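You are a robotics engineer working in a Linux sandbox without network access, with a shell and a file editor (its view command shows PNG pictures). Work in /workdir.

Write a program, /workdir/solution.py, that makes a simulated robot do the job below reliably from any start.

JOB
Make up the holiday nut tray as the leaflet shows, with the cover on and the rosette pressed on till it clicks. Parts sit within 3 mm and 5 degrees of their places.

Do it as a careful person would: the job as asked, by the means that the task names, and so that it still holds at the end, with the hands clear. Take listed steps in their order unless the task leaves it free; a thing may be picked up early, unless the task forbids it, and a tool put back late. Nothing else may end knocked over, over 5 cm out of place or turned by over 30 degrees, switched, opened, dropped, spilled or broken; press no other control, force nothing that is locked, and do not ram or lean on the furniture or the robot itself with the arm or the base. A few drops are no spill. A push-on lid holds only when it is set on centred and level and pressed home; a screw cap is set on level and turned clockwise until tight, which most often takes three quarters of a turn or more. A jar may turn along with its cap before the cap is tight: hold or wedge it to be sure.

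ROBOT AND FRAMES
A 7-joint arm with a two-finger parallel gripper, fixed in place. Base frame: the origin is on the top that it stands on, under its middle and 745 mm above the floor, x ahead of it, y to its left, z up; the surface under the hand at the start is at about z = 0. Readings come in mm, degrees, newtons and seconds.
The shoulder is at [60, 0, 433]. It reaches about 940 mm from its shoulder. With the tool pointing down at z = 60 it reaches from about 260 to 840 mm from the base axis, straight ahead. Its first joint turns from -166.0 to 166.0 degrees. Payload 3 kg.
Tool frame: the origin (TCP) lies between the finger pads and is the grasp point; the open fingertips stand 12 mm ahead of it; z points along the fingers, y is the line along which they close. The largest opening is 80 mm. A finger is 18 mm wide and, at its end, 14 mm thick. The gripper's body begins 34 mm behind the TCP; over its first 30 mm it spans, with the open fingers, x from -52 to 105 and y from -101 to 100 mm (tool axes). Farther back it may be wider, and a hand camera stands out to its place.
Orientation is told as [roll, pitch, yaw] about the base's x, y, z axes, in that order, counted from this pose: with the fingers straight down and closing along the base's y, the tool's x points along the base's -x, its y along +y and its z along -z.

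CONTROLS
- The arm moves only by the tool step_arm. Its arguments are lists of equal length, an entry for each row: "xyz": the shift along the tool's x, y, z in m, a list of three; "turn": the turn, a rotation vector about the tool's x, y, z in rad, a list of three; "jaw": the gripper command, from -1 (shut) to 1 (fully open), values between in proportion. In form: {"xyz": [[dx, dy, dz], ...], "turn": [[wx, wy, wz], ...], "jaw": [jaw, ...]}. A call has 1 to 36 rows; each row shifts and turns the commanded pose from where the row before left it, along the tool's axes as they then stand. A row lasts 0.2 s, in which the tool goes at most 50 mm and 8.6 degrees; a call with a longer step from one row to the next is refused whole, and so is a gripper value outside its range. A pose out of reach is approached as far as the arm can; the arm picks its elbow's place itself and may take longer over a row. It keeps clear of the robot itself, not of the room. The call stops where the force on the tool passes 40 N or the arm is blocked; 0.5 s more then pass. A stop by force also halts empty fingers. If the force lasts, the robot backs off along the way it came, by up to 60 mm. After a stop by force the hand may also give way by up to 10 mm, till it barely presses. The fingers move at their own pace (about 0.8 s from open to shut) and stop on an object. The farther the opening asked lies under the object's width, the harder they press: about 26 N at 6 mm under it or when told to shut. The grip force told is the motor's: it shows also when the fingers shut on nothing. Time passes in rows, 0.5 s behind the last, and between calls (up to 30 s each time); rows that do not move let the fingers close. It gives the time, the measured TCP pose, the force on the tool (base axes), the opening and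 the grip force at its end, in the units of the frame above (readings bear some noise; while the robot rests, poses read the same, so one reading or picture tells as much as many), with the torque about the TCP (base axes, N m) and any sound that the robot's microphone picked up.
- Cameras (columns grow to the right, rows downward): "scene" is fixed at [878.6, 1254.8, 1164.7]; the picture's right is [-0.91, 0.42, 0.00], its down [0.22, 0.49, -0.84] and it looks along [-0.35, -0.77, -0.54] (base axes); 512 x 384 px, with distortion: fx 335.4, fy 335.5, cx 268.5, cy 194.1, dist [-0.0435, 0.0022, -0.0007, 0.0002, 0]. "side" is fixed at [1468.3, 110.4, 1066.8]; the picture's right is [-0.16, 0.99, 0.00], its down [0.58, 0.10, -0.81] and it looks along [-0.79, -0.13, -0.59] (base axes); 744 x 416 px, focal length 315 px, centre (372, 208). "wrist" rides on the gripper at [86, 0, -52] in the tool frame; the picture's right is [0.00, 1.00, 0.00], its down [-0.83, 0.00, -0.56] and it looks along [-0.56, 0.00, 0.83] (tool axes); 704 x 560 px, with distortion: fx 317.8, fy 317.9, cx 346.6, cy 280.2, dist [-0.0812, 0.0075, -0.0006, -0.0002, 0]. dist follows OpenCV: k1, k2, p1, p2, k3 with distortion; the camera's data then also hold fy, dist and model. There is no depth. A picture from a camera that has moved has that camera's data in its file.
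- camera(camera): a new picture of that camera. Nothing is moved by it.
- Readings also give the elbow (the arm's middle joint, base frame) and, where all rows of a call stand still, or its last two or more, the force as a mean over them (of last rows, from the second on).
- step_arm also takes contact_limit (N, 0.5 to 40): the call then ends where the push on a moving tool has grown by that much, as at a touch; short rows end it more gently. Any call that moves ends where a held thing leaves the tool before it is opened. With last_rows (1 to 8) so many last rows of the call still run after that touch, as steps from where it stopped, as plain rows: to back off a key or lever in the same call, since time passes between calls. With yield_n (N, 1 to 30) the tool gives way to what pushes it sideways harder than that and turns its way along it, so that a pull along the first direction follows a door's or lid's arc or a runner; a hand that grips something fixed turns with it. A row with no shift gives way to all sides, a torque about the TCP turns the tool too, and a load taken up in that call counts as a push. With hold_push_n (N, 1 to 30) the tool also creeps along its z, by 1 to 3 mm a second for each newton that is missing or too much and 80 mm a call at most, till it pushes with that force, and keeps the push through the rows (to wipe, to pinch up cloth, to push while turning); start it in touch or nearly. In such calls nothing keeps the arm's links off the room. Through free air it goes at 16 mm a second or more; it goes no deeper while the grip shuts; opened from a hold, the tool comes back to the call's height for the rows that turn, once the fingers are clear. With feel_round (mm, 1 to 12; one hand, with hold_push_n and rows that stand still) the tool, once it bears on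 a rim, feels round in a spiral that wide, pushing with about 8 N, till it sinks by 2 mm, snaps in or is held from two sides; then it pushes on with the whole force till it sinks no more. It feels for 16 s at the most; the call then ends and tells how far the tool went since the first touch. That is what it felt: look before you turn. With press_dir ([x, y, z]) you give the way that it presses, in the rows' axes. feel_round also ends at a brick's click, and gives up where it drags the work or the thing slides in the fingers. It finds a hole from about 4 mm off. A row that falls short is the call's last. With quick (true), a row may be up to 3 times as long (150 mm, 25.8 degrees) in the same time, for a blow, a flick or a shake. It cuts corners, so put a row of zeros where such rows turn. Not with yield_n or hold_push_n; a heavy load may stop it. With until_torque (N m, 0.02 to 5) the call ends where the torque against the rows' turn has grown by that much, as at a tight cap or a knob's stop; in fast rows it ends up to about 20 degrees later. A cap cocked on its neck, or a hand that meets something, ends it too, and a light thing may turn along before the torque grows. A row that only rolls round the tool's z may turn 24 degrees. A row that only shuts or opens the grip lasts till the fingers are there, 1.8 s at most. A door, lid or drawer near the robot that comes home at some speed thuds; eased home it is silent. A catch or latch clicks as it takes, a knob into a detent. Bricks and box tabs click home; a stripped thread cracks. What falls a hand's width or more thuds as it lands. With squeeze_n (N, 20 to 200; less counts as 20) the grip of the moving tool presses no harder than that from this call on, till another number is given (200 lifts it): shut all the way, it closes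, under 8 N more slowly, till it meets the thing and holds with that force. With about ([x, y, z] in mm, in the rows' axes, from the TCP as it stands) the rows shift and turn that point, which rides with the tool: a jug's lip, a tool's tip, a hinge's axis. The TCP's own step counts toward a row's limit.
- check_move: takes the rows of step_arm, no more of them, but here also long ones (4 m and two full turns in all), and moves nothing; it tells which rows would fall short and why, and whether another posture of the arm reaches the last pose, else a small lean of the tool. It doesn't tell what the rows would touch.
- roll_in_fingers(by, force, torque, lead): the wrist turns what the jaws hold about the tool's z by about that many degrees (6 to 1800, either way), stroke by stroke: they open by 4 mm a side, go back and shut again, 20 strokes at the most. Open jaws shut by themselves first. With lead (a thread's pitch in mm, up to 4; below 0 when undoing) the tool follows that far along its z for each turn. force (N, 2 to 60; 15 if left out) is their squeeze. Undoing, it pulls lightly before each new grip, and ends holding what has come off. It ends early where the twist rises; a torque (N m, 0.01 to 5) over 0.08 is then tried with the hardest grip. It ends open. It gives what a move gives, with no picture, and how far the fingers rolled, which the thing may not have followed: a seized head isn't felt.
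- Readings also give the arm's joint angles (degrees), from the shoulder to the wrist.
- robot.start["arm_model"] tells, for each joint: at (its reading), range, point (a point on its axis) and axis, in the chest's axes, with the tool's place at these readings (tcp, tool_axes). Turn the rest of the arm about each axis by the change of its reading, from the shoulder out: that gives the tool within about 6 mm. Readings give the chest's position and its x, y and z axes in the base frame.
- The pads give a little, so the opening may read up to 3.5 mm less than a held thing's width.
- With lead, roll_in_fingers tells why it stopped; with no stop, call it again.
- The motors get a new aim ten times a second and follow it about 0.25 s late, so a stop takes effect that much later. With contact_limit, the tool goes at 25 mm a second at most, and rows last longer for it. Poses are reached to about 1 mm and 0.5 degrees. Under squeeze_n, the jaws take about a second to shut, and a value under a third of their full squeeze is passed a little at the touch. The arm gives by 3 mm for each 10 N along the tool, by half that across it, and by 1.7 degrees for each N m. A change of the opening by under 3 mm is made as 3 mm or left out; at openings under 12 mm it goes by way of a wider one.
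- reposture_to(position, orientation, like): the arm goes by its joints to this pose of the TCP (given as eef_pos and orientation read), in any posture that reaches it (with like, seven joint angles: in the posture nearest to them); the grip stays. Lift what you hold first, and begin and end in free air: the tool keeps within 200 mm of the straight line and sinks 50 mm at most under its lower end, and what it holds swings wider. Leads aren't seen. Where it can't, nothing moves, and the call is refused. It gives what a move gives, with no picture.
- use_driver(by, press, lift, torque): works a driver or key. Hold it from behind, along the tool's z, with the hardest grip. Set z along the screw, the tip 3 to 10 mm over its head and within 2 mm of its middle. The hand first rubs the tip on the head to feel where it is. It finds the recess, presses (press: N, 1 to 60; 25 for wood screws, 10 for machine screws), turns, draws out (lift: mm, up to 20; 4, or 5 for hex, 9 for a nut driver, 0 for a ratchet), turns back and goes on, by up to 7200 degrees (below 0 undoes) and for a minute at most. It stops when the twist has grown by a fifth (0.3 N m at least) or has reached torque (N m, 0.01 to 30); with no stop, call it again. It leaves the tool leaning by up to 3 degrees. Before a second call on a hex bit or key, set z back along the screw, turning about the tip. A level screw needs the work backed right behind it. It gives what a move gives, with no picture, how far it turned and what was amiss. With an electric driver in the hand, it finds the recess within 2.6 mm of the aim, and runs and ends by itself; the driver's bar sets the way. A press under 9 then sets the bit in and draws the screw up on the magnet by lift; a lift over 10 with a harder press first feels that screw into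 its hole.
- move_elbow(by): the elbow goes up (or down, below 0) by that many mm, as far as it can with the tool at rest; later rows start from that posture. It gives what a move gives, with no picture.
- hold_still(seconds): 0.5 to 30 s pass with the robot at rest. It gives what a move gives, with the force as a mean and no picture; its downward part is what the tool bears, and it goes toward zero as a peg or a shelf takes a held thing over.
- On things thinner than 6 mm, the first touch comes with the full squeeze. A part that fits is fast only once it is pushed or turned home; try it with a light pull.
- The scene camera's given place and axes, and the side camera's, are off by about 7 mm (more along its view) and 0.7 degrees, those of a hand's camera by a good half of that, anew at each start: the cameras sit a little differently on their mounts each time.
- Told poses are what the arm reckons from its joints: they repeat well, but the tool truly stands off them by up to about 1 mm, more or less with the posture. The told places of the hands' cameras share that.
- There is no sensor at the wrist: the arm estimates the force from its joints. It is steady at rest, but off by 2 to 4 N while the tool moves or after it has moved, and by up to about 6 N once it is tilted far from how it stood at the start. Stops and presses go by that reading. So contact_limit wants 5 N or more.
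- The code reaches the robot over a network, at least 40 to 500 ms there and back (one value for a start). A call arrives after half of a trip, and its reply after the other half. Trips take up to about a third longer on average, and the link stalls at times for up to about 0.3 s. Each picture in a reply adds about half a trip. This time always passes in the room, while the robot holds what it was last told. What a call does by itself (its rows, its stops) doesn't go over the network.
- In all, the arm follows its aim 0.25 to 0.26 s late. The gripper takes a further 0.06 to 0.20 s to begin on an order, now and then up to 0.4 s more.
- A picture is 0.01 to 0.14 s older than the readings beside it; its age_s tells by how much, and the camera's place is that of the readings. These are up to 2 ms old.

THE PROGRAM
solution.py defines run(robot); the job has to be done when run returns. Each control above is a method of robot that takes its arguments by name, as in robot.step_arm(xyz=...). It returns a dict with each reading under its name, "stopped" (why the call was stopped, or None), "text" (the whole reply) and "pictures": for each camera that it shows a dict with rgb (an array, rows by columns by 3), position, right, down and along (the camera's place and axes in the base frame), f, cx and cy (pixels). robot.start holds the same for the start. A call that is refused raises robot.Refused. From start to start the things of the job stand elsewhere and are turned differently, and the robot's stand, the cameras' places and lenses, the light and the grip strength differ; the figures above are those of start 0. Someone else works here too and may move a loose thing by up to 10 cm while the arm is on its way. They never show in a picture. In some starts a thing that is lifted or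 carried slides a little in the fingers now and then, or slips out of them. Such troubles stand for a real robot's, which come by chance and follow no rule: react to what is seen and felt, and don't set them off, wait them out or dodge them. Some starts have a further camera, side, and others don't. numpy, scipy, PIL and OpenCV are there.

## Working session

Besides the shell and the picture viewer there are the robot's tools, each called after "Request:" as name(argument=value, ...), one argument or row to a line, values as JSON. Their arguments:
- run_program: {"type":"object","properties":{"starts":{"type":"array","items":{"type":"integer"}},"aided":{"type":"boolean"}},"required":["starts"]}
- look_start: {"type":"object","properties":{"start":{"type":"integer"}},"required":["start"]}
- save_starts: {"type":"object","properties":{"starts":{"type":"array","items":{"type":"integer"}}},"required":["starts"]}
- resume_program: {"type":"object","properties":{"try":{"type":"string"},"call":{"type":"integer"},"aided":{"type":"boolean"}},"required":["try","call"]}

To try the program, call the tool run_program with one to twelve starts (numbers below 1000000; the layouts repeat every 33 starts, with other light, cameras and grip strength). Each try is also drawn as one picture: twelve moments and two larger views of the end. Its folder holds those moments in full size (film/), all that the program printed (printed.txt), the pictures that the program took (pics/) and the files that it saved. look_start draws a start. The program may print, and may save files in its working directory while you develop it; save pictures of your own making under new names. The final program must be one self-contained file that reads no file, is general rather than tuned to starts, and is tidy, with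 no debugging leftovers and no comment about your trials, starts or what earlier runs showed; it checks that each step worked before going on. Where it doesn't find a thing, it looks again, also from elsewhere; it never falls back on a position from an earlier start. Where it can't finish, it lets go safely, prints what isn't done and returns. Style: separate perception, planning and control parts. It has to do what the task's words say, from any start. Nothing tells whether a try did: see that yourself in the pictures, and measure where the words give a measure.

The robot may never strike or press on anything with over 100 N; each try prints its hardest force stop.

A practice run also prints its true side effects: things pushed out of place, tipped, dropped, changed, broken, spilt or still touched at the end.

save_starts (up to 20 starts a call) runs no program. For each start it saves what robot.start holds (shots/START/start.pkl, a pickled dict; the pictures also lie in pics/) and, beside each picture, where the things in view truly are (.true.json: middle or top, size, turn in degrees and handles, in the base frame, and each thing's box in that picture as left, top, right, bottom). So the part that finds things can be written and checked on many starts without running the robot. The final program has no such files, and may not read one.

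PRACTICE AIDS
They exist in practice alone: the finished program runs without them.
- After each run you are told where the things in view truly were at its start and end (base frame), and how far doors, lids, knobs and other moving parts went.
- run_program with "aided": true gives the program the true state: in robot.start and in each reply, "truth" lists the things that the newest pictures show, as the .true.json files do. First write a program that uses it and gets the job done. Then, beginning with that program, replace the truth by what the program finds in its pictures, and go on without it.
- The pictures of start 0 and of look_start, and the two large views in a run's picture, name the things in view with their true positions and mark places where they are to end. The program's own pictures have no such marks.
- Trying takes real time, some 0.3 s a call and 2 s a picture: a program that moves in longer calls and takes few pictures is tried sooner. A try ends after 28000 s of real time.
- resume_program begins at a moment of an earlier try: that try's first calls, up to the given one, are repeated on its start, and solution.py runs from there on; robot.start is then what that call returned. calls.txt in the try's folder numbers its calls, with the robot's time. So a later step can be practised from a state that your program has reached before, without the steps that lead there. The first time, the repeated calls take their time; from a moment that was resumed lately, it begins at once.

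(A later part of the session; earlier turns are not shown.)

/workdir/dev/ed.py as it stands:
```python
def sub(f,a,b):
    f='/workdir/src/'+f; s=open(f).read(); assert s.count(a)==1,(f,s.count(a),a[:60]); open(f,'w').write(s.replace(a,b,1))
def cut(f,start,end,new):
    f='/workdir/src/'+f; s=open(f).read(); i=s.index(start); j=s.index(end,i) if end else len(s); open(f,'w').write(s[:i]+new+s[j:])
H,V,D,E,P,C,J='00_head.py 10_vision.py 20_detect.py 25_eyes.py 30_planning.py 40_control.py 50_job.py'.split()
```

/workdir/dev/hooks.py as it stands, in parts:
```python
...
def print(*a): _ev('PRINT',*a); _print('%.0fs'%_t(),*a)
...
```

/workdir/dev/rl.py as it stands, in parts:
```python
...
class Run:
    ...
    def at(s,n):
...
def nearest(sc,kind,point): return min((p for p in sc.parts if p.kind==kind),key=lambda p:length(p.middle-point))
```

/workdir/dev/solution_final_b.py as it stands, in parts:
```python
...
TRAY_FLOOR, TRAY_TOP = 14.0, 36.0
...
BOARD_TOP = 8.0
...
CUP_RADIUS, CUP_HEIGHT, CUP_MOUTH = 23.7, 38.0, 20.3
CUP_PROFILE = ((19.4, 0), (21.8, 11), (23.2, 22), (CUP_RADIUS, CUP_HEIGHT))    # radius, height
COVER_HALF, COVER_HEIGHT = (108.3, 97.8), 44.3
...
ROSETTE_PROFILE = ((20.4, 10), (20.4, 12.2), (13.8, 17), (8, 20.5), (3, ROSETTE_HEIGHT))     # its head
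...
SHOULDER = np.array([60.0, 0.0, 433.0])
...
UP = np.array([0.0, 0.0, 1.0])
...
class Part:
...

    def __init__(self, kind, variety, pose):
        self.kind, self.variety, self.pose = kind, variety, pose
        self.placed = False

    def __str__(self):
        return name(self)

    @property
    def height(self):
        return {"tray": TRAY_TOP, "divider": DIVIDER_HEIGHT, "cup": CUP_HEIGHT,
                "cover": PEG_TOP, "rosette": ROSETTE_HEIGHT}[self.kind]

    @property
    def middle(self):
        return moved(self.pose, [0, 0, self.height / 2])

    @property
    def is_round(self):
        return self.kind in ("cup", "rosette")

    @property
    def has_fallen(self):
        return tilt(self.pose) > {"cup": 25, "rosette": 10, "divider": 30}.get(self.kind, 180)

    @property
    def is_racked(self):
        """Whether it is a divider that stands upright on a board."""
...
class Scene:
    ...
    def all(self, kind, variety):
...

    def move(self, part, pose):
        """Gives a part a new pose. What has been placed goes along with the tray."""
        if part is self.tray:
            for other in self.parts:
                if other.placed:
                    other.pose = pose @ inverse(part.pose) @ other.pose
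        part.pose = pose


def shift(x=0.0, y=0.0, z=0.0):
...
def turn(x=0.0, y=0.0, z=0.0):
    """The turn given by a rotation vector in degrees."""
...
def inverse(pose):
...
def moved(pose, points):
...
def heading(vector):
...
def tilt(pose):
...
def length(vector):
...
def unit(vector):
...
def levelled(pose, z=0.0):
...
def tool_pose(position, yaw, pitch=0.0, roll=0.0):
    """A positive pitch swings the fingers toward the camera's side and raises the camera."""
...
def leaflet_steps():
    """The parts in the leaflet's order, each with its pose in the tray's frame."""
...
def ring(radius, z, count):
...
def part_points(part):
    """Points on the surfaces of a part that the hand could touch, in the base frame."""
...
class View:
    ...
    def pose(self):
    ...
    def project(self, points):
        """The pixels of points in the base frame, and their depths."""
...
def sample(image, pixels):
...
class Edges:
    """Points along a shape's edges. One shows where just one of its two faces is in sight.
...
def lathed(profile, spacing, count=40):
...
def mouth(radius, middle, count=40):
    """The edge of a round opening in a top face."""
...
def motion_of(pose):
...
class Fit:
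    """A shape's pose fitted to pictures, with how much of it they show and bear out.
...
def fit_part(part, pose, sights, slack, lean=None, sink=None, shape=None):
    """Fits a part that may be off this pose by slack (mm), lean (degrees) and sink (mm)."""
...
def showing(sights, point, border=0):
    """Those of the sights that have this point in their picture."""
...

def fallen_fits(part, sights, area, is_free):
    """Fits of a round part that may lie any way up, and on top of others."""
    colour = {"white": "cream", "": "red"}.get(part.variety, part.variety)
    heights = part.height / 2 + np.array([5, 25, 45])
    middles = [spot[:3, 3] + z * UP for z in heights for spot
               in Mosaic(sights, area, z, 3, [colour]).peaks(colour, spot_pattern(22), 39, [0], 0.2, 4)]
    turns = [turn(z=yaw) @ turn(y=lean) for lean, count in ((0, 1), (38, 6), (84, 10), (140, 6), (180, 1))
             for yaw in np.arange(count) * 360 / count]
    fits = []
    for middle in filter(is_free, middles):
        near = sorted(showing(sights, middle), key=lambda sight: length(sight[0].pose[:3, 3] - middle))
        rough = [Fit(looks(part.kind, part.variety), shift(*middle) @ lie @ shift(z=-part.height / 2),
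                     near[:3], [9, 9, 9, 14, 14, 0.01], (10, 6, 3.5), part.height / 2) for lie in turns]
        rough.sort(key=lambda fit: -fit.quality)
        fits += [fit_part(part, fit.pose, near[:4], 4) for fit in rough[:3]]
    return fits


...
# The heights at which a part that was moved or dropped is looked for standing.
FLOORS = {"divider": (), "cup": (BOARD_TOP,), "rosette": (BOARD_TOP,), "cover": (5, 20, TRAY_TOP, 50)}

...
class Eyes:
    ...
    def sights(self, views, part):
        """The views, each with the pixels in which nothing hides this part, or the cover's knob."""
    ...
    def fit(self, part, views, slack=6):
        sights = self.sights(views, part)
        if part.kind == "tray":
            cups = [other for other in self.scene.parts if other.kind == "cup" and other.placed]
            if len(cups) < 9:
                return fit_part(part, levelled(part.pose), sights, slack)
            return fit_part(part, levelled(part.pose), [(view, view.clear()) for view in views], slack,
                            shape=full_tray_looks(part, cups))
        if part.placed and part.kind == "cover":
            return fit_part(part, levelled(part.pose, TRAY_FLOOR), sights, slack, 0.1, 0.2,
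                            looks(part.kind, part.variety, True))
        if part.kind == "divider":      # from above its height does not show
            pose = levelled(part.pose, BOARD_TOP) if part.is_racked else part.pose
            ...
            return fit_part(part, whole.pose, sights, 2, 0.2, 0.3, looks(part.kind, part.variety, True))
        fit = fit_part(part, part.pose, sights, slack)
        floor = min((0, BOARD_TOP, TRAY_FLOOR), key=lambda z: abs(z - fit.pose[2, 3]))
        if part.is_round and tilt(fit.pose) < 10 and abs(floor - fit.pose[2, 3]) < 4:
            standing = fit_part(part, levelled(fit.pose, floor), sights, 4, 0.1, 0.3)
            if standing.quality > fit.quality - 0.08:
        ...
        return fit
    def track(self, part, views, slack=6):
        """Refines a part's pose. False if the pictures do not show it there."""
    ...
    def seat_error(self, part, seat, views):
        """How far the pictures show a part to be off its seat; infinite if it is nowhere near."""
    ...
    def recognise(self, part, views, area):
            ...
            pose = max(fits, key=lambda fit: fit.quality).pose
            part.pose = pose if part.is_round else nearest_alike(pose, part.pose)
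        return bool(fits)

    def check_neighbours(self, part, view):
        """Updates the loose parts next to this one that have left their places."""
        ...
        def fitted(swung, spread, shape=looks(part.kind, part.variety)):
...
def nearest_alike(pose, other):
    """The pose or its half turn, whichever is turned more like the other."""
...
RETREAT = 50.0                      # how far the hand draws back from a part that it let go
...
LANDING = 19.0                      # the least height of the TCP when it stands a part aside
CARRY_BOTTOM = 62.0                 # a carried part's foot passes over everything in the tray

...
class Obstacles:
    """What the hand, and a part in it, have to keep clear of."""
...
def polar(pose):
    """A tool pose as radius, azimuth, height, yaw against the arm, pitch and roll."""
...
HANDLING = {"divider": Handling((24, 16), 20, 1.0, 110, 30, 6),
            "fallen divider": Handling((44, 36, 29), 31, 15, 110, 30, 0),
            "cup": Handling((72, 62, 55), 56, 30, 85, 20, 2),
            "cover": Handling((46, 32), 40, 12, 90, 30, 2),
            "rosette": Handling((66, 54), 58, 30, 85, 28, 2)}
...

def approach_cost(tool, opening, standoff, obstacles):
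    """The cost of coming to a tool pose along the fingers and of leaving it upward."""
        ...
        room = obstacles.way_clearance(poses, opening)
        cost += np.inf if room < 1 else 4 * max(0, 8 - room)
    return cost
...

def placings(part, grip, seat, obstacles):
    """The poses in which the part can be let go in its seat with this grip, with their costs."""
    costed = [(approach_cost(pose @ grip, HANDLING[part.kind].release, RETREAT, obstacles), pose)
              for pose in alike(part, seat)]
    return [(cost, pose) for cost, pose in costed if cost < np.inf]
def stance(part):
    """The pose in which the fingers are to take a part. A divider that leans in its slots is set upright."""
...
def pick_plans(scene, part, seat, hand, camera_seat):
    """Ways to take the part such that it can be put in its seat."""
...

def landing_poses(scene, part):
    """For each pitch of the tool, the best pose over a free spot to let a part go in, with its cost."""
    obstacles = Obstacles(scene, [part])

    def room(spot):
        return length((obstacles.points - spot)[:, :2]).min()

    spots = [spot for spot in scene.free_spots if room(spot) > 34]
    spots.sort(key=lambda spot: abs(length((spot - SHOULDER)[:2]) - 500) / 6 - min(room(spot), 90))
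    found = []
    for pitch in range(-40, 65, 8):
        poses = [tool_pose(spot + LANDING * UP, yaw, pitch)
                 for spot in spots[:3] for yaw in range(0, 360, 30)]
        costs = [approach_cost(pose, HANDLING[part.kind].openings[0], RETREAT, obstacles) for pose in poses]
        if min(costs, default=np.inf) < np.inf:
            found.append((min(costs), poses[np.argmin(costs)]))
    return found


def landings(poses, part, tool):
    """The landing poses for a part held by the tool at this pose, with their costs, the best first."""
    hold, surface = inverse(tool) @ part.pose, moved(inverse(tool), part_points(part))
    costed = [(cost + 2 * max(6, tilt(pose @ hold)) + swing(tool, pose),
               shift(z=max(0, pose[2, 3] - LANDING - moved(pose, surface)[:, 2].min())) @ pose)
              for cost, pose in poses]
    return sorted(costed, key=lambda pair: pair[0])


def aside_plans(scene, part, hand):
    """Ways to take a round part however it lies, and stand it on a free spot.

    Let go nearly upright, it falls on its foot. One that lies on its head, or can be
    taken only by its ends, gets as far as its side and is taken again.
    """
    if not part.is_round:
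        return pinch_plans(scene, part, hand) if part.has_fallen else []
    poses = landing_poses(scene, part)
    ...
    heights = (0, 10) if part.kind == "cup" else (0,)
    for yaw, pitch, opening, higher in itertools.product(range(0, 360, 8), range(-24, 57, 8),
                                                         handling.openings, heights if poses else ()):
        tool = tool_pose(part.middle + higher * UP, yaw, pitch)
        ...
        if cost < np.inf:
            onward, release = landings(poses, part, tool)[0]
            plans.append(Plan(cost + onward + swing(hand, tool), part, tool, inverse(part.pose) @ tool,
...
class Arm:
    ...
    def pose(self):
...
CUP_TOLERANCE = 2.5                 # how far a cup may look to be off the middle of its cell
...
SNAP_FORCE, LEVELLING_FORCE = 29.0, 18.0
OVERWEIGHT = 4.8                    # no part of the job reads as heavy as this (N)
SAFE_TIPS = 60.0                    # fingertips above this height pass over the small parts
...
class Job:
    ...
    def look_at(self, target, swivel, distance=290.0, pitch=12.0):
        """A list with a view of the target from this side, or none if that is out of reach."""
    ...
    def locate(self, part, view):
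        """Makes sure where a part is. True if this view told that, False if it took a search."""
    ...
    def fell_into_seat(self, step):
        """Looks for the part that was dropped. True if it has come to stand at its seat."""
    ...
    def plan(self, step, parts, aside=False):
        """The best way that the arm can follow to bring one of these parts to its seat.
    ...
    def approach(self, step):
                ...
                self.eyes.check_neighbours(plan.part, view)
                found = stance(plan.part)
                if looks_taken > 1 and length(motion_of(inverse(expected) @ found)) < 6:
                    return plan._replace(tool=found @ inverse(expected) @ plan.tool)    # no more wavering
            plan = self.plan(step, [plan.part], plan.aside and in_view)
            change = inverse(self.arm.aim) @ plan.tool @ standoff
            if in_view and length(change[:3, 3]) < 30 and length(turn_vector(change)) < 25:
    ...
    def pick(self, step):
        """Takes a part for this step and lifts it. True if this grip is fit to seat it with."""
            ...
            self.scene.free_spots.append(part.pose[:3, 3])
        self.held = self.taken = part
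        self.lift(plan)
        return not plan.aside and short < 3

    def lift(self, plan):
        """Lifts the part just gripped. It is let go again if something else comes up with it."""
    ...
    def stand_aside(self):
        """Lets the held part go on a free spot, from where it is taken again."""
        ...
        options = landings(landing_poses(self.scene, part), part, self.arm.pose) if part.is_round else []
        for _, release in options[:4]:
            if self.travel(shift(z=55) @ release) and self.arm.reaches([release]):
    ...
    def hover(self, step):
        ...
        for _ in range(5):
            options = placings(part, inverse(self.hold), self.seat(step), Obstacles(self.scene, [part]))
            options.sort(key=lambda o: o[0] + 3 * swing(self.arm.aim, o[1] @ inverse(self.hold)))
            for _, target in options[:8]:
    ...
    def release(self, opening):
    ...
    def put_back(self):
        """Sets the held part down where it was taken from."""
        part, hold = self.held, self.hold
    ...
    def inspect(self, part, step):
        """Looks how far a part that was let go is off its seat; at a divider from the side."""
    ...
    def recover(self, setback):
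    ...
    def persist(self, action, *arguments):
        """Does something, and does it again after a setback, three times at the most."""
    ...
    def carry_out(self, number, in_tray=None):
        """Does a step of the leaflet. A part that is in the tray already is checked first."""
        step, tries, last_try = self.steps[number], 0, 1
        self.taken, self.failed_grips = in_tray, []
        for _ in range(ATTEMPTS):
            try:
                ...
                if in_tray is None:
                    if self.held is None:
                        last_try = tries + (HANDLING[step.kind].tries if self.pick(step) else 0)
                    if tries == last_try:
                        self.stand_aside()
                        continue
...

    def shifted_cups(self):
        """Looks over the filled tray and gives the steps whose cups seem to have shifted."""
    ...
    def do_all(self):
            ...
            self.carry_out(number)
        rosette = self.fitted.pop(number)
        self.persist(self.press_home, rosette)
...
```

```bash
cd /workdir/dev && cat > t4.py <<'E'
from rl import *
import sys
shape=[(Edges([e for e in lathed(CUP_PROFILE,4) if e[0][:,2].min()>22.5]),None),(Edges(mouth(CUP_MOUTH,CUP_HEIGHT*UP)),None)]
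for d in sorted(glob.glob('/workdir/runs/04[02]_*')+glob.glob('/workdir/runs/038_*')):
  R=Run(d.split('/')[-1])
  ns=[n for n,v in R.v.items() if sum(p[3] for p in v['parts'])==13 and not any(p[4] for p in v['parts']) and any(p[0]=='cover' and abs(p[2][2,3]-14)<3 and length((p[2]-v['parts'][0][2])[:2,3])<8 for p in v['parts'])]
  if not ns: continue
  n=ns[0]; view,sc,eyes=R.at(n); eyes.track(sc.tray,[view]); T=R.v[n]['truth']
  tt=[t for t in T if t['name']=='marble tray'][0]; P=nearest_alike(shift(*tt['centre'][:2])@turn(z=tt['yaw']),sc.tray.pose)
  out=[]
  for st in leaflet_steps():
    if st.kind!='cup': continue
    seat=sc.tray.pose@st.seat; cup=nearest(sc,'cup',seat[:3,3])
    f=Fit(shape,seat,eyes.sights([view],cup),(5,5,0.3,0.5,0.5,0.01),(5,3.5,2.5,1.5,0.5),30)
    w=moved(P@st.seat,[0,0,19]); t=min(T,key=lambda t:length(w-t['centre'])+99*(not t['name'].endswith('cup')))
    est=(f.pose@shift(z=30)-seat)[:2,3]; tr=(t['centre']-w)[:2]
    out.append('%.1f/%.1f q%d'%(length(est),length(tr),100*f.quality))
  print(d[-12:],n,' | '.join(out))
E
python3 t4.py
```

```text
038_start113 417 1.0/1.2 q87 | 0.9/0.3 q90 | 0.5/0.7 q85 | 1.3/0.7 q94 | 0.8/1.0 q74 | 1.2/0.9 q93 | 0.9/0.3 q83 | 0.9/1.2 q92 | 0.4/1.1 q93
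038_start118 440 0.8/0.6 q87 | 0.6/0.4 q85 | 1.2/0.7 q75 | 0.5/1.1 q94 | 0.5/0.0 q65 | 0.5/0.5 q93 | 0.2/0.6 q80 | 0.8/1.4 q95 | 1.0/1.5 q92
038_start139 396 0.6/0.2 q67 | 4.3/0.0 q66 | 3.6/1.0 q64 | 0.2/0.8 q93 | 0.8/1.4 q68 | 0.7/1.0 q91 | 1.7/2.7 q83 | 1.6/1.4 q93 | 1.2/0.2 q89
038_start146 426 0.8/0.7 q83 | 0.9/1.3 q79 | 0.2/0.3 q66 | 0.6/1.0 q94 | 1.3/1.0 q66 | 0.6/0.4 q93 | 1.1/1.6 q78 | 0.3/1.2 q94 | 0.3/0.3 q93
038_start157 435 0.9/1.9 q89 | 0.3/0.1 q93 | 0.7/0.6 q81 | 1.3/1.5 q94 | 1.5/1.0 q63 | 0.8/1.5 q95 | 0.3/0.9 q78 | 0.8/0.1 q89 | 0.8/0.7 q94
040_start165 383 1.2/0.7 q89 | 0.5/0.9 q91 | 0.5/0.7 q87 | 1.4/0.4 q94 | 0.6/1.0 q66 | 0.6/0.4 q71 | 1.0/2.1 q60 | 0.7/0.7 q90 | 1.1/1.0 q91
040_start166 377 0.6/1.4 q87 | 0.8/1.0 q91 | 0.5/0.0 q85 | 0.2/0.0 q94 | 0.3/0.0 q69 | 0.2/0.0 q94 | 1.0/1.0 q86 | 1.0/1.4 q92 | 0.7/1.0 q92
040_start168 387 1.1/1.0 q87 | 1.3/0.3 q82 | 0.3/1.1 q77 | 0.9/0.7 q94 | 0.2/0.0 q60 | 0.3/0.7 q94 | 0.5/0.3 q81 | 0.7/1.1 q94 | 0.3/0.3 q92
040_start169 366 0.2/1.2 q86 | 1.0/0.8 q85 | 0.7/0.6 q74 | 1.1/0.4 q94 | 0.8/1.0 q56 | 1.1/1.5 q94 | 0.7/0.6 q83 | 0.6/1.0 q94 | 0.4/1.0 q93
040_start193 392 0.7/0.3 q86 | 0.9/0.3 q91 | 0.7/1.3 q74 | 0.3/0.7 q94 | 0.5/0.0 q53 | 0.5/0.7 q94 | 0.4/1.1 q79 | 0.4/0.9 q93 | 0.3/0.3 q93
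040_start196 411 0.9/0.3 q90 | 1.5/1.5 q87 | 0.7/0.4 q87 | 1.4/1.7 q94 | 0.8/1.0 q57 | 0.4/0.4 q95 | 0.6/0.6 q71 | 0.9/1.0 q88 | 0.4/0.3 q94
042_start210 374 1.4/0.4 q86 | 2.9/1.7 q60 | 0.6/0.4 q61 | 1.0/0.4 q94 | 0.8/1.0 q48 | 1.6/1.5 q94 | 0.3/1.0 q86 | 0.3/0.8 q94 | 0.7/0.4 q92
042_start215 431 0.2/1.5 q88 | 0.7/0.3 q89 | 0.9/0.2 q68 | 0.8/0.2 q94 | 1.6/2.0 q54 | 1.4/1.1 q94 | 0.5/1.5 q82 | 0.9/0.9 q94 | 3.9/4.2 q91
042_start224 424 1.4/1.2 q87 | 0.7/0.3 q79 | 0.5/1.3 q72 | 1.1/0.7 q94 | 0.6/0.0 q62 | 0.9/1.4 q94 | 0.4/0.7 q74 | 0.5/1.2 q92 | 0.6/0.3 q94
042_start230 367 0.9/1.0 q88 | 0.8/1.0 q89 | 0.4/0.0 q79 | 0.7/1.0 q94 | 0.8/1.0 q68 | 0.4/0.0 q94 | 0.7/0.0 q88 | 1.6/2.0 q94 | 1.1/1.4 q92
```

```bash
cd /workdir/dev && cat > e1.py <<'E'
from ed import *
# 1. hover accepts a little less room
sub(P,'''def approach_cost(tool, opening, standoff, obstacles):''','''def approach_cost(tool, opening, standoff, obstacles, least_room=1.0):''')
sub(P,'''np.inf if room < 1 else 4''','''np.inf if room < least_room else 4''')
sub(P,'''def placings(part, grip, seat, obstacles):
    """The poses in which the part can be let go in its seat with this grip, with their costs."""
    costed = [(approach_cost(pose @ grip, HANDLING[part.kind].release, RETREAT, obstacles), pose)
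''','''def placings(part, grip, seat, obstacles, least_room=1.0):
    """The poses in which the part can be let go in its seat with this grip, with their costs."""
    costed = [(approach_cost(pose @ grip, HANDLING[part.kind].release, RETREAT, obstacles, least_room), pose)
''')
sub(J,'''            options = placings(part, inverse(self.hold), self.seat(step), Obstacles(self.scene, [part]))
''','''            options = placings(part, inverse(self.hold), self.seat(step), Obstacles(self.scene, [part]), -1.5)
''')
sub(J,'OVERWEIGHT = 4.8 ','OVERWEIGHT = 5.5 ')
# landings
cut(P,'def landing_poses(','def aside_plans(','''def landing_poses(scene, part):
    """Tool poses over free spots to let a part go in, each with its cost and the wrist's swivel.

    To turn a rosette over, the hand has to lie lower than the table lets it: that is
    done near an edge of the cover's top.
    """
    obstacles = Obstacles(scene, [part])

    def room(spot):
        return length((obstacles.points - spot)[:, :2]).min()

    spots = [spot for spot in scene.free_spots if room(spot) > 34]
    spots.sort(key=lambda spot: abs(length((spot - SHOULDER)[:2]) - 500) / 6 - min(room(spot), 90))
    del spots[3:]
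    for cover in scene.all("cover", "") if part.kind == "rosette" and tilt(part.pose) > 90 else []:
        spots += [moved(cover.pose @ turn(z=90 * quarter), [COVER_HALF[quarter % 2] - 36, 0, COVER_HEIGHT])
                  for quarter in range(4) if cover.placed]
    found = []
    for yaw, pitch in itertools.product(heading(scene.tray.pose[:3, 0]) + np.arange(0, 360, 30), PITCHES):
        poses = [tool_pose(spot + LANDING * UP, yaw, pitch) for spot in spots]
        costs = [approach_cost(pose, HANDLING[part.kind].openings[0], RETREAT, obstacles) for pose in poses]
        if min(costs, default=np.inf) < np.inf:
            found.append((min(costs), polar(poses[np.argmin(costs)])[3], poses[np.argmin(costs)]))
    return found


def landings(poses, part, tool):
    """The landing poses for a part held by the tool at this pose, with their costs, the best first."""
    hold, surface, start = inverse(tool) @ part.pose, moved(inverse(tool), part_points(part)), polar(tool)[3]
    costed = [(cost + 2 * max(6, tilt(pose @ hold)) + 0.1 * abs(swivel - start), pose)
              for cost, swivel, pose in poses]
    for cost, pose in sorted(costed, key=lambda pair: pair[0]):
        yield cost, shift(z=max(0, pose[2, 3] - LANDING - moved(pose, surface)[:, 2].min())) @ pose


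''')
sub(P,'''CARRY_BOTTOM = 62.0 ''','''PITCHES = range(-48, 81, 8)         # of the tool, for taking a fallen part and for letting it go
CARRY_BOTTOM = 62.0 ''')
sub(P,'''itertools.product(range(0, 360, 8), range(-24, 57, 8),
                                                         handling.openings, heights if poses else ()):''','''itertools.product(range(0, 360, 8), PITCHES, handling.openings,
                                                         heights if poses else ()):''')
sub(P,'landings(poses, part, tool)[0]','next(landings(poses, part, tool))')
sub(J,'for _, release in options[:4]:','for _, release in itertools.islice(options, 8):')
# keep an aside plan
sub(J,'''                found = stance(plan.part)
                if looks_taken > 1 and length(motion_of(inverse(expected) @ found)) < 6:
                    return plan._replace(tool=found @ inverse(expected) @ plan.tool)    # no more wavering
''','''                found = stance(plan.part)
                kept = plan._replace(tool=found @ inverse(expected) @ plan.tool)
                if (looks_taken > 1 or plan.aside) and length(motion_of(inverse(expected) @ found)) < 6:
                    return kept         # no more wavering
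''')
E
grep -n "def sub" -A25 ed.py | head -50
```

```text
1:def sub(f,a,b):
2-    f='/workdir/src/'+f; s=open(f).read(); assert s.count(a)==1,(f,s.count(a),a[:60]); open(f,'w').write(s.replace(a,b,1))
3-def cut(f,start,end,new):
4-    f='/workdir/src/'+f; s=open(f).read(); i=s.index(start); j=s.index(end,i) if end else len(s); open(f,'w').write(s[:i]+new+s[j:])
5-H,V,D,E,P,C,J='00_head.py 10_vision.py 20_detect.py 25_eyes.py 30_planning.py 40_control.py 50_job.py'.split()
```

```bash
cd /workdir/dev && python3 - <<'E'
s=open('e1.py').read()
s=s[:s.index('# keep an aside plan')]
s+='''
cut(J,"            in_view = self.locate(plan.part, view)","            change = inverse(self.arm.aim) @ plan.tool @ standoff","""            in_view, kept = self.locate(plan.part, view), None
            if in_view:
                self.eyes.check_neighbours(plan.part, view)
                found = stance(plan.part)
                if length(motion_of(inverse(expected) @ found)) < 6:
                    kept = plan._replace(tool=found @ inverse(expected) @ plan.tool)
            if kept and looks_taken > 1:        # no more wavering
                return kept
            plan = self.plan(step, [plan.part], plan.aside and in_view, kept)
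""")
sub(J,"def plan(self, step, parts, aside=False):","def plan(self, step, parts, aside=False, fallback=None):")
sub(J,"for plan in aside_plans(self.scene, part, self.arm.aim)])","for plan in aside_plans(self.scene, part, self.arm.aim)]) or fallback")
'''
open('e1.py','w').write(s)
E
python3 e1.py && cat > e1.py <<'E'
from ed import *
# which way up the rosette lies
sub(D,'''def fallen_fits(''','''def right_way_up(pose, sights):
    """A rosette's pose, or that turned over, as the dark socket in its stem shows or does not."""
    other = pose @ shift(z=ROSETTE_PROFILE[0][1] + ROSETTE_PROFILE[1][1]) @ turn(x=180)
    upright, inverted = sorted((pose, other), key=tilt)
    offsets = np.array([(x, y, 0) for x in range(-4, 5) for y in range(-4, 5)])
    probes = moved(inverted, offsets[:, None] + np.vstack([ring(1.5, 0, 6), ring(6, 0, 12)]))
    contrasts = []
    for view, clear in showing(sights, inverted[:3, 3]):
        pixels = view.project(probes)[0]
        if unit(inverted[:3, 3] - view.pose[:3, 3]) @ inverted[:3, 2] > 0.5 and sample(clear, pixels).all():
            red = sample(view.smooth, pixels)[..., 0]
            contrasts.append((red[:, :6].mean(axis=1) / np.percentile(red[:, 6:], 20, axis=1)).min())
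    if min(contrasts, default=1) < 0.6:
        return inverted
    return upright if min(contrasts, default=0) > 0.85 else pose


def fallen_fits(''')
sub(D,'np.array([5, 25, 45])','np.array([5, 28, 52])')
sub(E,'''FLOORS = {"divider": (), "cup": (BOARD_TOP,), "rosette": (BOARD_TOP,), "cover": (5, 20, TRAY_TOP, 50)}''',
'''FLOORS = {"divider": (), "cup": (BOARD_TOP,), "rosette": (BOARD_TOP, 60), "cover": (5, 20, TRAY_TOP, 50)}''')
sub(E,'''        fit = fit_part(part, part.pose, sights, slack)
''','''        fit = fit_part(part, part.pose, sights, slack)
        if part.kind == "rosette":
            fit = fit_part(part, right_way_up(fit.pose, sights), sights, 2)
''')
sub(E,'''            part.pose = pose if part.is_round else nearest_alike(pose, part.pose)
''','''            pose = right_way_up(pose, sights) if part.kind == "rosette" else pose
            part.pose = pose if part.is_round else nearest_alike(pose, part.pose)
''')
E
python3 e1.py && cd .. && ./mk && cd dev && cat > t5.py <<'E'
from rl import *
import inspect
src=inspect.getsource(right_way_up).replace('    if min(contrasts, default=1) < 0.6','    return contrasts\n    if min(contrasts, default=1) < 0.6')
g=dict(globals()); exec(src,g); f=g['right_way_up']
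for d in sorted(glob.glob('/workdir/runs/04[02]_*')+glob.glob('/workdir/runs/038_*')):
  R=Run(d.split('/')[-1]); out=[]
  for n,v in R.v.items():
    T=[t for t in v['truth'] or [] if t['name'].endswith('rosette')]
    P=[p for p in v['parts'] if p[0]=='rosette']
    if not T or not P or P[0][4] or length(moved(P[0][2],[0,0,11])-T[0]['centre'])>30 and T[0]['tilt']<170: continue
    if sum(p[3] for p in v['parts'])<13: continue
    view,sc,eyes=R.at(n); ro=sc.all('rosette','')[0]
    if T[0]['tilt']>170: ro.pose=shift(*T[0]['centre'])@shift(z=-11)
    s=eyes.sights([view],ro); fit=fit_part(ro,ro.pose,s,6)
    if fit.quality<0.5 or fit.shown<0.2: continue
    c=f(fit.pose,s)
    out.append('%d:t%d/%d %s'%(n,T[0]['tilt'],tilt(eyes.fit(ro,[view]).pose),'%.2f'%c[0] if c else '-'))
  print(d[-12:],' | '.join(out))
E
python3 t5.py
```

```text
2579 lines
038_start113 392:t0/0 0.99 | 399:t0/0 - | 417:t0/0 1.02 | 422:t0/0 1.00 | 439:t0/0 -
038_start118 412:t31/32 - | 440:t31/26 - | 444:t31/29 1.02 | 462:t0/0 1.02 | 479:t0/0 -
038_start134 
038_start139 371:t0/0 0.99 | 378:t0/0 - | 403:t0/0 1.00 | 420:t0/2 -
038_start146 402:t0/0 0.99 | 409:t0/0 - | 426:t0/0 1.02 | 431:t0/0 1.03 | 435:t0/0 1.01 | 452:t0/0 -
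038_start157 389:t0/0 0.97 | 411:t0/0 1.02 | 444:t0/0 1.01 | 461:t0/1 -
040_start165 359:t0/0 - | 362:t0/0 1.04 | 366:t0/0 - | 383:t0/0 1.04 | 390:t0/0 1.02 | 407:t0/0 -
040_start166 356:t0/0 1.05 | 360:t0/0 - | 369:t0/0 - | 377:t0/0 1.03 | 389:t0/0 1.09 | 408:t0/1 -
040_start168 366:t0/0 1.04 | 370:t0/0 1.01 | 387:t0/0 1.03 | 391:t0/0 1.05 | 408:t0/0 -
040_start169 345:t0/0 1.03 | 349:t0/0 - | 358:t0/0 - | 366:t0/0 - | 370:t0/0 1.01 | 387:t0/2 -
040_start193 371:t0/0 1.03 | 375:t0/0 - | 392:t0/0 1.01 | 396:t0/0 1.01 | 413:t0/2 -
040_start196 387:t0/0 - | 390:t0/0 - | 394:t0/0 - | 415:t0/0 1.00 | 431:t0/1 -
042_start210 351:t0/0 1.03 | 355:t0/0 1.01 | 374:t0/0 1.01 | 378:t0/0 1.00 | 395:t0/4 -
042_start215 388:t29/26 - | 392:t29/28 - | 404:t29/28 - | 407:t29/28 0.96 | 410:t29/30 1.04 | 435:t29/28 1.04 | 447:t180/170 0.31 | 450:t180/176 0.22 | 453:t180/178 0.50 | 457:t180/178 0.19 | 494:t180/178 0.10 | 530:t180/178 0.11 | 565:t180/178 0.12 | 600:t180/178 0.10
042_start224 399:t0/0 - | 402:t0/0 - | 406:t0/0 1.00 | 424:t0/0 1.02 | 431:t0/0 1.03 | 449:t0/1 -
042_start230 346:t0/0 1.03 | 350:t0/0 1.06 | 359:t0/0 - | 367:t0/0 1.02 | 371:t0/0 1.06 | 382:t0/0 1.11 | 385:t0/0 1.03 | 388:t0/0 1.03 | 395:t0/0 1.09 | 412:t0/2 -
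```

```bash
cd /workdir/dev && cat > e1.py <<'E'
from ed import *
sub(D,'min(contrasts, default=1) < 0.6','min(contrasts, default=1) < 0.7')
sub(H,'''    def move(self, part, pose):
''','''    def is_askew(self, part):
        """Whether it is a cover that has come to rest on top of the tray, off its seat."""
        return part.kind == "cover" and part.pose[2, 3] > BOARD_TOP + 4

    def move(self, part, pose):
''') if 0 else None
sub(H,'''    @property
    def is_racked(self):''','''    @property
    def is_perched(self):
        """Whether it is a cover that rests on something higher than a board."""
        return self.kind == "cover" and self.pose[2, 3] > BOARD_TOP + 4

    @property
    def is_racked(self):''')
cut(J,'        self.held = self.taken = part\n        self.lift(plan)','    def lift(','''        was_dropped = self.taken is part and part.is_perched
        self.held = self.taken = part
        self.lift(plan, was_dropped)
        return not plan.aside and short < 3 and not was_dropped

''') if 0 else None
E
python3 e1.py; grep -n "came_by" ../src/*.py
```

```text
../src/50_job.py:28:        self.came_by = []               # the poses by which it was lifted
../src/50_job.py:301:        self.came_by = [pose @ self.hold for pose in [gripped, *way]]
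../src/50_job.py:455:        way = [pose @ inverse(hold) for pose in reversed(self.came_by)]
../src/50_job.py:458:            part.pose = self.came_by[0]
```

```bash
cd /workdir/dev && cat > e1.py <<'E'
from ed import *
cut(H,'''    @property
    def is_perched(self):''','''    @property
    def is_racked(self):''','')
sub(H,'''        self.placed = False

    def __str__''','''        self.placed = False
        self.home = None                # where it can be set down again, once it has been lifted

    def __str__''')
sub(H,'''    def has_fallen(self):
''','''    def has_fallen(self):
        """Whether it has tipped over or, if it is the cover, has come down on top of something."""
        if self.kind == "cover":
            return self.home is not None and self.pose[2, 3] > self.home[2, 3] + 4
''')
sub(P,'''    taken only by its ends, gets as far as its side and is taken again.
    """
''','''    taken only by its ends, gets as far as its side and is taken again. A cover that
    fell on the tray goes back home, so that the cups can be seen to.
    """
    if part.kind == "cover" and part.has_fallen:
        return [plan._replace(aside=True) for plan in pick_plans(scene, part, part.home, hand, None)]
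''')
sub(J,'''        self.came_by = [pose @ self.hold for pose in [gripped, *way]]
''','''        self.came_by = [pose @ self.hold for pose in [gripped, *way]]
        if part.home is None:
            part.home = levelled(self.came_by[-1], part.pose[2, 3])
        elif part.kind == "cover" and plan.aside:
            self.came_by = [shift(z=z) @ plan.release @ self.hold for z in (0, 55)]
''')
sub(J,'''"""Sets the held part down where it was taken from."""''','''"""Sets the held part down where it came from."""''')
sub(J,'''        self.taken, self.failed_grips = in_tray, []
''','''        self.taken, self.failed_grips, self.dropped = in_tray, [], False
''')
sub(J,'''                    if self.held is None:
                        last_try''','''                    if self.held is None:
                        if step.kind == "cover":
                            self.see_to_cups()
                        last_try''')
cut(J,'    def shifted_cups(','        rosette = self.fitted.pop(number)','''    def see_to_cups(self):
        """Looks over the filled tray, if nothing lies on it, and puts right the cups that have shifted."""
        tray = self.scene.tray
        if any(cover.has_fallen for cover in self.scene.all("cover", "")):
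            return
        views = self.look_at(tray.middle, 150, 220, 20) + self.look_at(tray.middle, 60, 220, 20)
        if views and self.locate(tray, views[-1]):
            errors = {number: self.eyes.seat_error(part, self.seat(self.steps[number]), views)
                      for number, part in self.fitted.items() if part.kind == "cup"}
            for number in (number for number in errors if errors[number] > CUP_TOLERANCE - 0.3):
                self.carry_out(number, self.fitted.pop(number))
                self.taken = None

    def right_rosette(self):
        """Stands up a tipped rosette before the cover is on, which would leave the hand less room."""
        step, self.taken, self.failed_grips = self.steps[-1], None, []
        for rosette, _ in itertools.product(self.scene.all("rosette", ""), range(4)):
            try:
                if self.dropped:
                    self.fell_into_seat(step)
                if self.held is None and rosette.has_fallen and tilt(rosette.pose) < 120:
                    self.pick(step)
                if self.held is not None:
                    self.stand_aside()
            except Setback as setback:
                self.recover(setback)
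        if self.held is not None:
            self.put_back()

    def do_all(self):
        self.persist(self.get_bearings)
        self.persist(self.make_room, 40)
        for number, step in enumerate(self.steps):
            if step.kind == "cover":
                self.right_rosette()
            self.carry_out(number)
''')
E
python3 e1.py; cd ..; sed -i "s/        if s.steps\[i\].kind=='cover' and s.held is None: .*/        if s.steps[i].kind=='cover' and s.held is None: s.right_rosette()/" dev/resume.py; cat dev/drop.txt; ./mk
```

```text
_rows=Arm.rows; _D=dict(arm=False,seen=set())
def _rows2(s,poses):
    r=_rows(s,poses)
    if _D['arm'] and _D['arm']!='check' and len(poses)>6 and _D.get('go'):
        k=max(1,min(len(poses)-6,int(len(poses)*_D['arm']))); r['jaw'][k:k+3]=[-0.75]*3; _D['arm']=False; _ev('INJECT drop row',k,len(poses))
    return r
Arm.rows=_rows2
_fo=Arm.follow
def _fo2(s,poses,**k):
    _D['go']=True
    try: return _fo(s,poses,**k)
    finally: _D['go']=False
Arm.follow=_fo2
_hv=Job.hover
def _hover(s,step):
    if id(s.held) not in _D['seen']:
        _D['seen'].add(id(s.held)); _D['arm']=[0.1,0.3,0.5,0.7][(len(_D['seen'])+int(s.scene.tray.pose[0,3]))%4]
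    return _hv(s,step)
Job.hover=_hover
ATTEMPTS=6
def _all(s):
    s.persist(s.get_bearings); s.persist(s.make_room,40)
    for i in range(4): s.carry_out(i)
Job.do_all=_all
2612 lines
```

```bash
cd /workdir/dev && cat > e1.py <<'E'
from ed import *
sub(H,'''            return self.home is not None and self.pose[2, 3] > self.home[2, 3] + 4
''','''            is_away = self.home is not None and length((self.pose - self.home)[:2, 3]) > 30
            return is_away and self.pose[2, 3] > BOARD_TOP + 3
''')
E
python3 e1.py; cd ..; ./mk; cd dev; cat > t6.py <<'E'
from rl import *
import time
R=Run('042_start215')
view,sc,eyes=R.at(494)
ro=sc.all('rosette','')[0]; eyes.track(ro,[view]); print(tilt(ro.pose))
t=time.time(); plans=sorted(aside_plans(sc,ro,view.tool),key=lambda p:p.cost); print(len(plans),time.time()-t)
for p in plans[:8]: print('%.0f'%p.cost,np.round(polar(p.tool)),np.round(polar(p.release)),'tilt %.0f'%tilt(p.release@inverse(p.grip)))
for c,s,p in sorted(landing_poses(sc,ro),key=lambda l:-abs(polar(l[2])[4]-16))[:30]: print(round(c),np.round(polar(p)))
E
python3 t6.py
```

```text
2613 lines
178.31815216879158
746 8.289232730865479
236 [622.  48.  23. -24. -16.   0.] [439.  11.  79.  23.  72.  -0.] tilt 90
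236 [622.  48.  23. -16. -16.   0.] [439.  11.  79.  23.  72.  -0.] tilt 90
236 [622.  48.  23. -32. -16.   0.] [439.  11.  79.  23.  72.  -0.] tilt 90
236 [622.  48.  23.  -8. -16.   0.] [439.  11.  79.  23.  72.  -0.] tilt 90
236 [622.  48.  23.  -0. -16.  -0.] [439.  11.  79.  23.  72.  -0.] tilt 91
236 [622.  48.  23.   8. -16.   0.] [439.  11.  79.  23.  72.  -0.] tilt 91
236 [622.  48.  23.  16. -16.   0.] [439.  11.  79.  23.  72.  -0.] tilt 91
236 [622.  48.  23.  24. -16.   0.] [439.  11.  79.  23.  72.  -0.] tilt 91
35 [439.  11.  78.  23.  80.   0.]
18 [357.  18.  78. 106.  80.   0.]
24 [357.  18.  78. -74. -48.  -0.]
56 [329.   3.  78.  31. -48.   0.]
16 [421.  -1.  78.  95. -48.   0.]
13 [439.  11.  78. 173. -48.   0.]
42 [357.  18.  78. -44. -48.  -0.]
37 [357.  18.  78. -44. -40.   0.]
24 [439.  11.  78.  -7.  72.   0.]
47 [329.   3.  78.  31. -40.   0.]
4 [439.  11.  78.  23.  72.  -0.]
16 [329.   3.  78.  61. -40.   0.]
24 [439.  11.  78.  53.  72.   0.]
15 [421.  -1.  78.  95. -40.   0.]
3 [357.  18.  78. 106.  72.  -0.]
19 [421.  -1.  78. 155. -40.   0.]
111 [329.   3.  78. 211.  72.  -0.]
24 [ 329.    3.   78. -119.   72.    0.]
15 [439.  11.  78. 173. -40.   0.]
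27 [357.  18.  78. -74. -40.  -0.]
16 [439.  11.  78.  -7.  64.   0.]
9 [439.  11.  78.  23.  64.  -0.]
15 [439.  11.  78.  53.  64.   0.]
12 [357.  18.  78.  76.  64.   0.]
51 [357.  18.  78. 136.  64.  -0.]
90 [329.   3.  78. 211.  64.  -0.]
16 [ 329.    3.   78. -119.   64.    0.]
24 [357.  18.  78. -74. -32.   0.]
31 [357.  18.  78. -44. -32.   0.]
36 [421.  -1.  78.  35. -32.   0.]
```

```bash
cd /workdir && python3 dev/resume.py 042_start215 494
```

```text
2613 lines
042_start215 494
```

Request:
resume_program(
  try="042_start215",
  call=494,
  aided=true,
)

```text
start 215: the program ran to its end; ended at 1004 s after 85 calls; force stops 0; side effects: none; picture: runs/043_start215/film.png
truly, at the start (base frame, mm): marble tray middle [438.0, 51.0, 18.0], turned -56.0 degrees; long divider middle [605.0, 159.0, 19.0], turned -45.0 degrees; short divider middle [381.0, -115.0, 19.0], turned -45.0 degrees; long divider middle [578.0, 132.0, 19.0], turned -45.0 degrees; short divider middle [354.0, -142.0, 19.0], turned -45.0 degrees; hazelnut cup middle [711.0, 265.0, 27.0], turned -135.0 degrees; chickpea cup middle [684.0, 359.0, 27.0], turned 56.0 degrees; pistachio cup middle [690.0, 139.0, 27.0], turned 50.0 degrees; raisin cup middle [544.0, 300.0, 25.0], turned 89.0 degrees; turkish delight cup middle [846.0, 289.0, 27.0], turned -75.0 degrees; raisin cup middle [746.0, 189.0, 27.0], turned 30.0 degrees; pistachio cup middle [779.0, 338.0, 27.0], turned -109.0 degrees; chickpea cup middle [614.0, 229.0, 27.0], turned 112.0 degrees; hazelnut cup middle [475.0, 467.0, 19.0], turned 76.0 degrees; tray cover middle [223.0, -223.0, 42.0], turned -135.0 degrees; rosette middle [246.0, 8.0, 14.0], turned -14.0 degrees
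truly, at the end (base frame, mm): marble tray middle [439.0, 51.0, 18.0], turned -56.0 degrees; long divider middle [462.0, 67.0, 25.0], turned -56.0 degrees; short divider middle [457.0, 25.0, 25.0], turned -146.0 degrees; long divider middle [415.0, 35.0, 25.0], turned -56.0 degrees; short divider middle [421.0, 78.0, 25.0], turned 34.0 degrees; hazelnut cup middle [449.0, 136.0, 33.0], turned -135.0 degrees; chickpea cup middle [486.0, 83.0, 33.0], turned 35.0 degrees; pistachio cup middle [522.0, 30.0, 33.0], turned 50.0 degrees; raisin cup middle [403.0, 104.0, 33.0], turned 78.0 degrees; turkish delight cup middle [439.0, 53.0, 33.0], turned 180.0 degrees; raisin cup middle [475.0, -1.0, 33.0], turned 16.0 degrees; pistachio cup middle [355.0, 71.0, 33.0], turned -85.0 degrees; chickpea cup middle [392.0, 20.0, 33.0], turned 94.0 degrees; hazelnut cup middle [429.0, -30.0, 33.0], turned -73.0 degrees; tray cover middle [438.0, 50.0, 48.0], turned -56.0 degrees; rosette middle [438.0, 50.0, 85.0], turned -138.0 degrees
1004s The tray is made up.
JUDGE BAD worst 4.2 red cup 4.2
calls 578 pics 13 cpu 47
```

```bash
cd /workdir && cut -c1-200 runs/043_start215/events.txt
```

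```text
 838.9 #495 plan rosette cost1 [624.0, 48.0, 15.0, -78.0, 0.0, 0.0] -> [383.0, 8.0, 88.0, -63.0, -0.0, -0.0] 66
 841.0 #498   fit rosette q0.97 [0.97] shown1.00 moved [-2.1, -0.7, 23.2, 179.2, -0.0, -2.5] err[-0.3, 0.5, 2.2] tilt 178.3/180
 841.0 #499 ASIDE tilt178->90 rosette cost235 [622.0, 48.0, 23.0, -16.0, -16.0, 0.0] -> [439.0, 11.0, 79.0, 23.0, 72.0, -0.0] 66
 852.7 #502   fit rosette q0.96 [0.96] shown1.00 moved [-0.6, 1.3, 0.1, 0.4, 0.6, -0.0] err[-0.8, -0.7, 2.1] tilt 179.0/180
 852.7 #503 ASIDE tilt179->91 rosette cost234 [621.0, 48.0, 23.0, 16.0, -16.0, 0.0] -> [439.0, 11.0, 79.0, 23.0, 72.0, -0.0] 66
 863.0 #506   fit rosette q0.97 [0.97] shown1.00 moved [0.3, 0.9, -0.1, -0.7, 0.8, 0.0] err[-0.4, -1.7, 2.2] tilt 178.9/180
 886.1 #516 stop stopped in row 9: contact heard None [490.4, 86.6, 82.4] F [-4.5, -3.9, -2.4] gap 39.3
 906.1 #528   recognise rosette True 3 [463.2, 68.0, 70.2] err[1.2, -0.0, 0.2] tilt 178.5/180
 906.1 #529 ASIDE tilt179->52 rosette cost206 [409.0, 10.0, 76.0, 190.0, -48.0, 0.0] -> [357.0, 18.0, 78.0, 106.0, 80.0, 0.0] 66
 922.5 #532   fit rosette q0.86 [0.86] shown1.00 moved [0.9, -0.5, -0.2, -3.3, -4.6, 0.0] err[1.3, -0.2, 0.5] tilt 174.7/180
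 922.5 #533 ASIDE tilt175->57 rosette cost206 [409.0, 10.0, 76.0, 190.0, -48.0, 0.0] -> [357.0, 18.0, 78.0, 106.0, 80.0, 0.0] 66
 972.9 #555   recognise rosette True 3 [400.1, 112.2, 70.1] err[1.1, -0.8, 0.1] tilt 2.3/0
 972.9 #556 plan rosette cost26 [358.0, 18.0, 73.0, -58.0, 2.0, 0.0] -> [383.0, 8.0, 88.0, -53.0, -0.0, -0.0] 66
 976.9 #559   fit rosette q0.94 [0.94] shown1.00 moved [-0.5, 0.7, 1.7, -1.4, -2.1, 0.0] err[0.3, 0.1, 1.8] tilt 0.8/0
 976.9 #560 plan rosette cost18 [358.0, 18.0, 75.0, -38.0, -1.0, 1.0] -> [383.0, 8.0, 88.0, -43.0, -0.0, -0.0] 66
 988.3 #568   hand rosette q0.95 [0.95] slid [-0.0, 0.0, -1.1, -0.1, 0.0, -0.0] doubt [0.7, 0.5, 0.5, 1.5, 0.2, 0.0] err[0.5, 0.7, 0.8] tilt 0.1/1 gap 40.3
 988.3 #568   fit cover q0.82 [0.87, 0.76] shown0.81 moved [1.0, -1.2, 0.2, 0.0, 0.0, -0.1] err[1.2, 0.1, -0.0] tilt 0.0/0 dyaw 0.2
 989.9 #570 stop stopped in row 10: contact heard None [439.1, 50.1, 91.4] F [-1.0, -1.0, 2.3] gap 39.9
 992.3 #571 stop stopped in row 10: it sank and bears again, or is held from two sides heard snap [438.5, 49.8, 89.8] F [0.4, -0.2, 0.4] gap 39.9
 997.3 #571 PRESS low a turn about the tool's z of: [130.0, -310.0] the tool went since the first touch: [-0.9, -0.4, -1.2] chest position: [-0.1, 0.1, 433.1] chest axes: [[1.0, 0.0, 0.0], [0.0, 1.0, 
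1001.7 #576   fit tray q0.88 [0.94, 0.81] shown0.97 moved [0.9, -0.2, 0.1, -0.0, -0.0, -0.1] err[0.8, -0.7, -0.3] tilt 0.0/0 dyaw 0.3
1001.7 #576 SITS rosette 0.3 q0.91 [0.91] shown1.00 [-0.1, -0.1, 0.2, -0.1, -0.1, 0.0] err[1.3, -0.7, 0.7] tilt 0.2/0
1004.2 #578 PRINT The tray is made up.
1004.2 #578 JUDGE BAD worst 4.2 red cup 4.2
```

```bash
cd /workdir && python3 dev/resume.py 042_start215 414 "c=sc.all('cover','')[0]; c.home=levelled([f[2] for f in _RS['first'] if f[0]=='cover'][0],8); s.fitted[12]=[p for p in sc.all('cup','red') if p not in s.fitted.values()][0] if 12 not in s.fitted else s.fitted[12]; s.fitted[12].placed=True; todo=[13,14]"
```

```text
2613 lines
042_start215 414
```

Request:
resume_program(
  try="042_start215",
  call=414,
  aided=true,
)

```text
start 215: the program ran to its end; ended at 952 s after 168 calls; force stops 0; side effects: none; picture: runs/044_start215/film.png
truly, at the start (base frame, mm): marble tray middle [438.0, 51.0, 18.0], turned -56.0 degrees; long divider middle [605.0, 159.0, 19.0], turned -45.0 degrees; short divider middle [381.0, -115.0, 19.0], turned -45.0 degrees; long divider middle [578.0, 132.0, 19.0], turned -45.0 degrees; short divider middle [354.0, -142.0, 19.0], turned -45.0 degrees; hazelnut cup middle [711.0, 265.0, 27.0], turned -135.0 degrees; chickpea cup middle [684.0, 359.0, 27.0], turned 56.0 degrees; pistachio cup middle [690.0, 139.0, 27.0], turned 50.0 degrees; raisin cup middle [544.0, 300.0, 25.0], turned 89.0 degrees; turkish delight cup middle [846.0, 289.0, 27.0], turned -75.0 degrees; raisin cup middle [746.0, 189.0, 27.0], turned 30.0 degrees; pistachio cup middle [779.0, 338.0, 27.0], turned -109.0 degrees; chickpea cup middle [614.0, 229.0, 27.0], turned 112.0 degrees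; hazelnut cup middle [475.0, 467.0, 19.0], turned 76.0 degrees; tray cover middle [223.0, -223.0, 42.0], turned -135.0 degrees; rosette middle [246.0, 8.0, 14.0], turned -14.0 degrees
truly, at the end (base frame, mm): marble tray middle [439.0, 51.0, 18.0], turned -56.0 degrees; long divider middle [462.0, 67.0, 25.0], turned -56.0 degrees; short divider middle [457.0, 25.0, 25.0], turned -146.0 degrees; long divider middle [415.0, 35.0, 25.0], turned -56.0 degrees; short divider middle [421.0, 78.0, 25.0], turned 34.0 degrees; hazelnut cup middle [449.0, 136.0, 33.0], turned -135.0 degrees; chickpea cup middle [486.0, 83.0, 33.0], turned 35.0 degrees; pistachio cup middle [522.0, 30.0, 33.0], turned 50.0 degrees; raisin cup middle [403.0, 104.0, 33.0], turned 78.0 degrees; turkish delight cup middle [439.0, 53.0, 33.0], turned 180.0 degrees; raisin cup middle [475.0, -1.0, 33.0], turned 16.0 degrees; pistachio cup middle [355.0, 71.0, 33.0], turned -85.0 degrees; chickpea cup middle [392.0, 20.0, 33.0], turned 94.0 degrees; hazelnut cup middle [428.0, -35.0, 33.0], turned -79.0 degrees; tray cover middle [439.0, 51.0, 48.0], turned -56.0 degrees; rosette middle [439.0, 51.0, 85.0], turned -23.0 degrees
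697s Setback: no way was found to take the rosette.
724s Setback: no way was found to take the rosette.
751s Setback: no way was found to take the rosette.
779s Setback: no way was found to take the rosette.
952s The tray is made up.
JUDGE OK worst 2.0 
calls 581 pics 25 cpu 41
```

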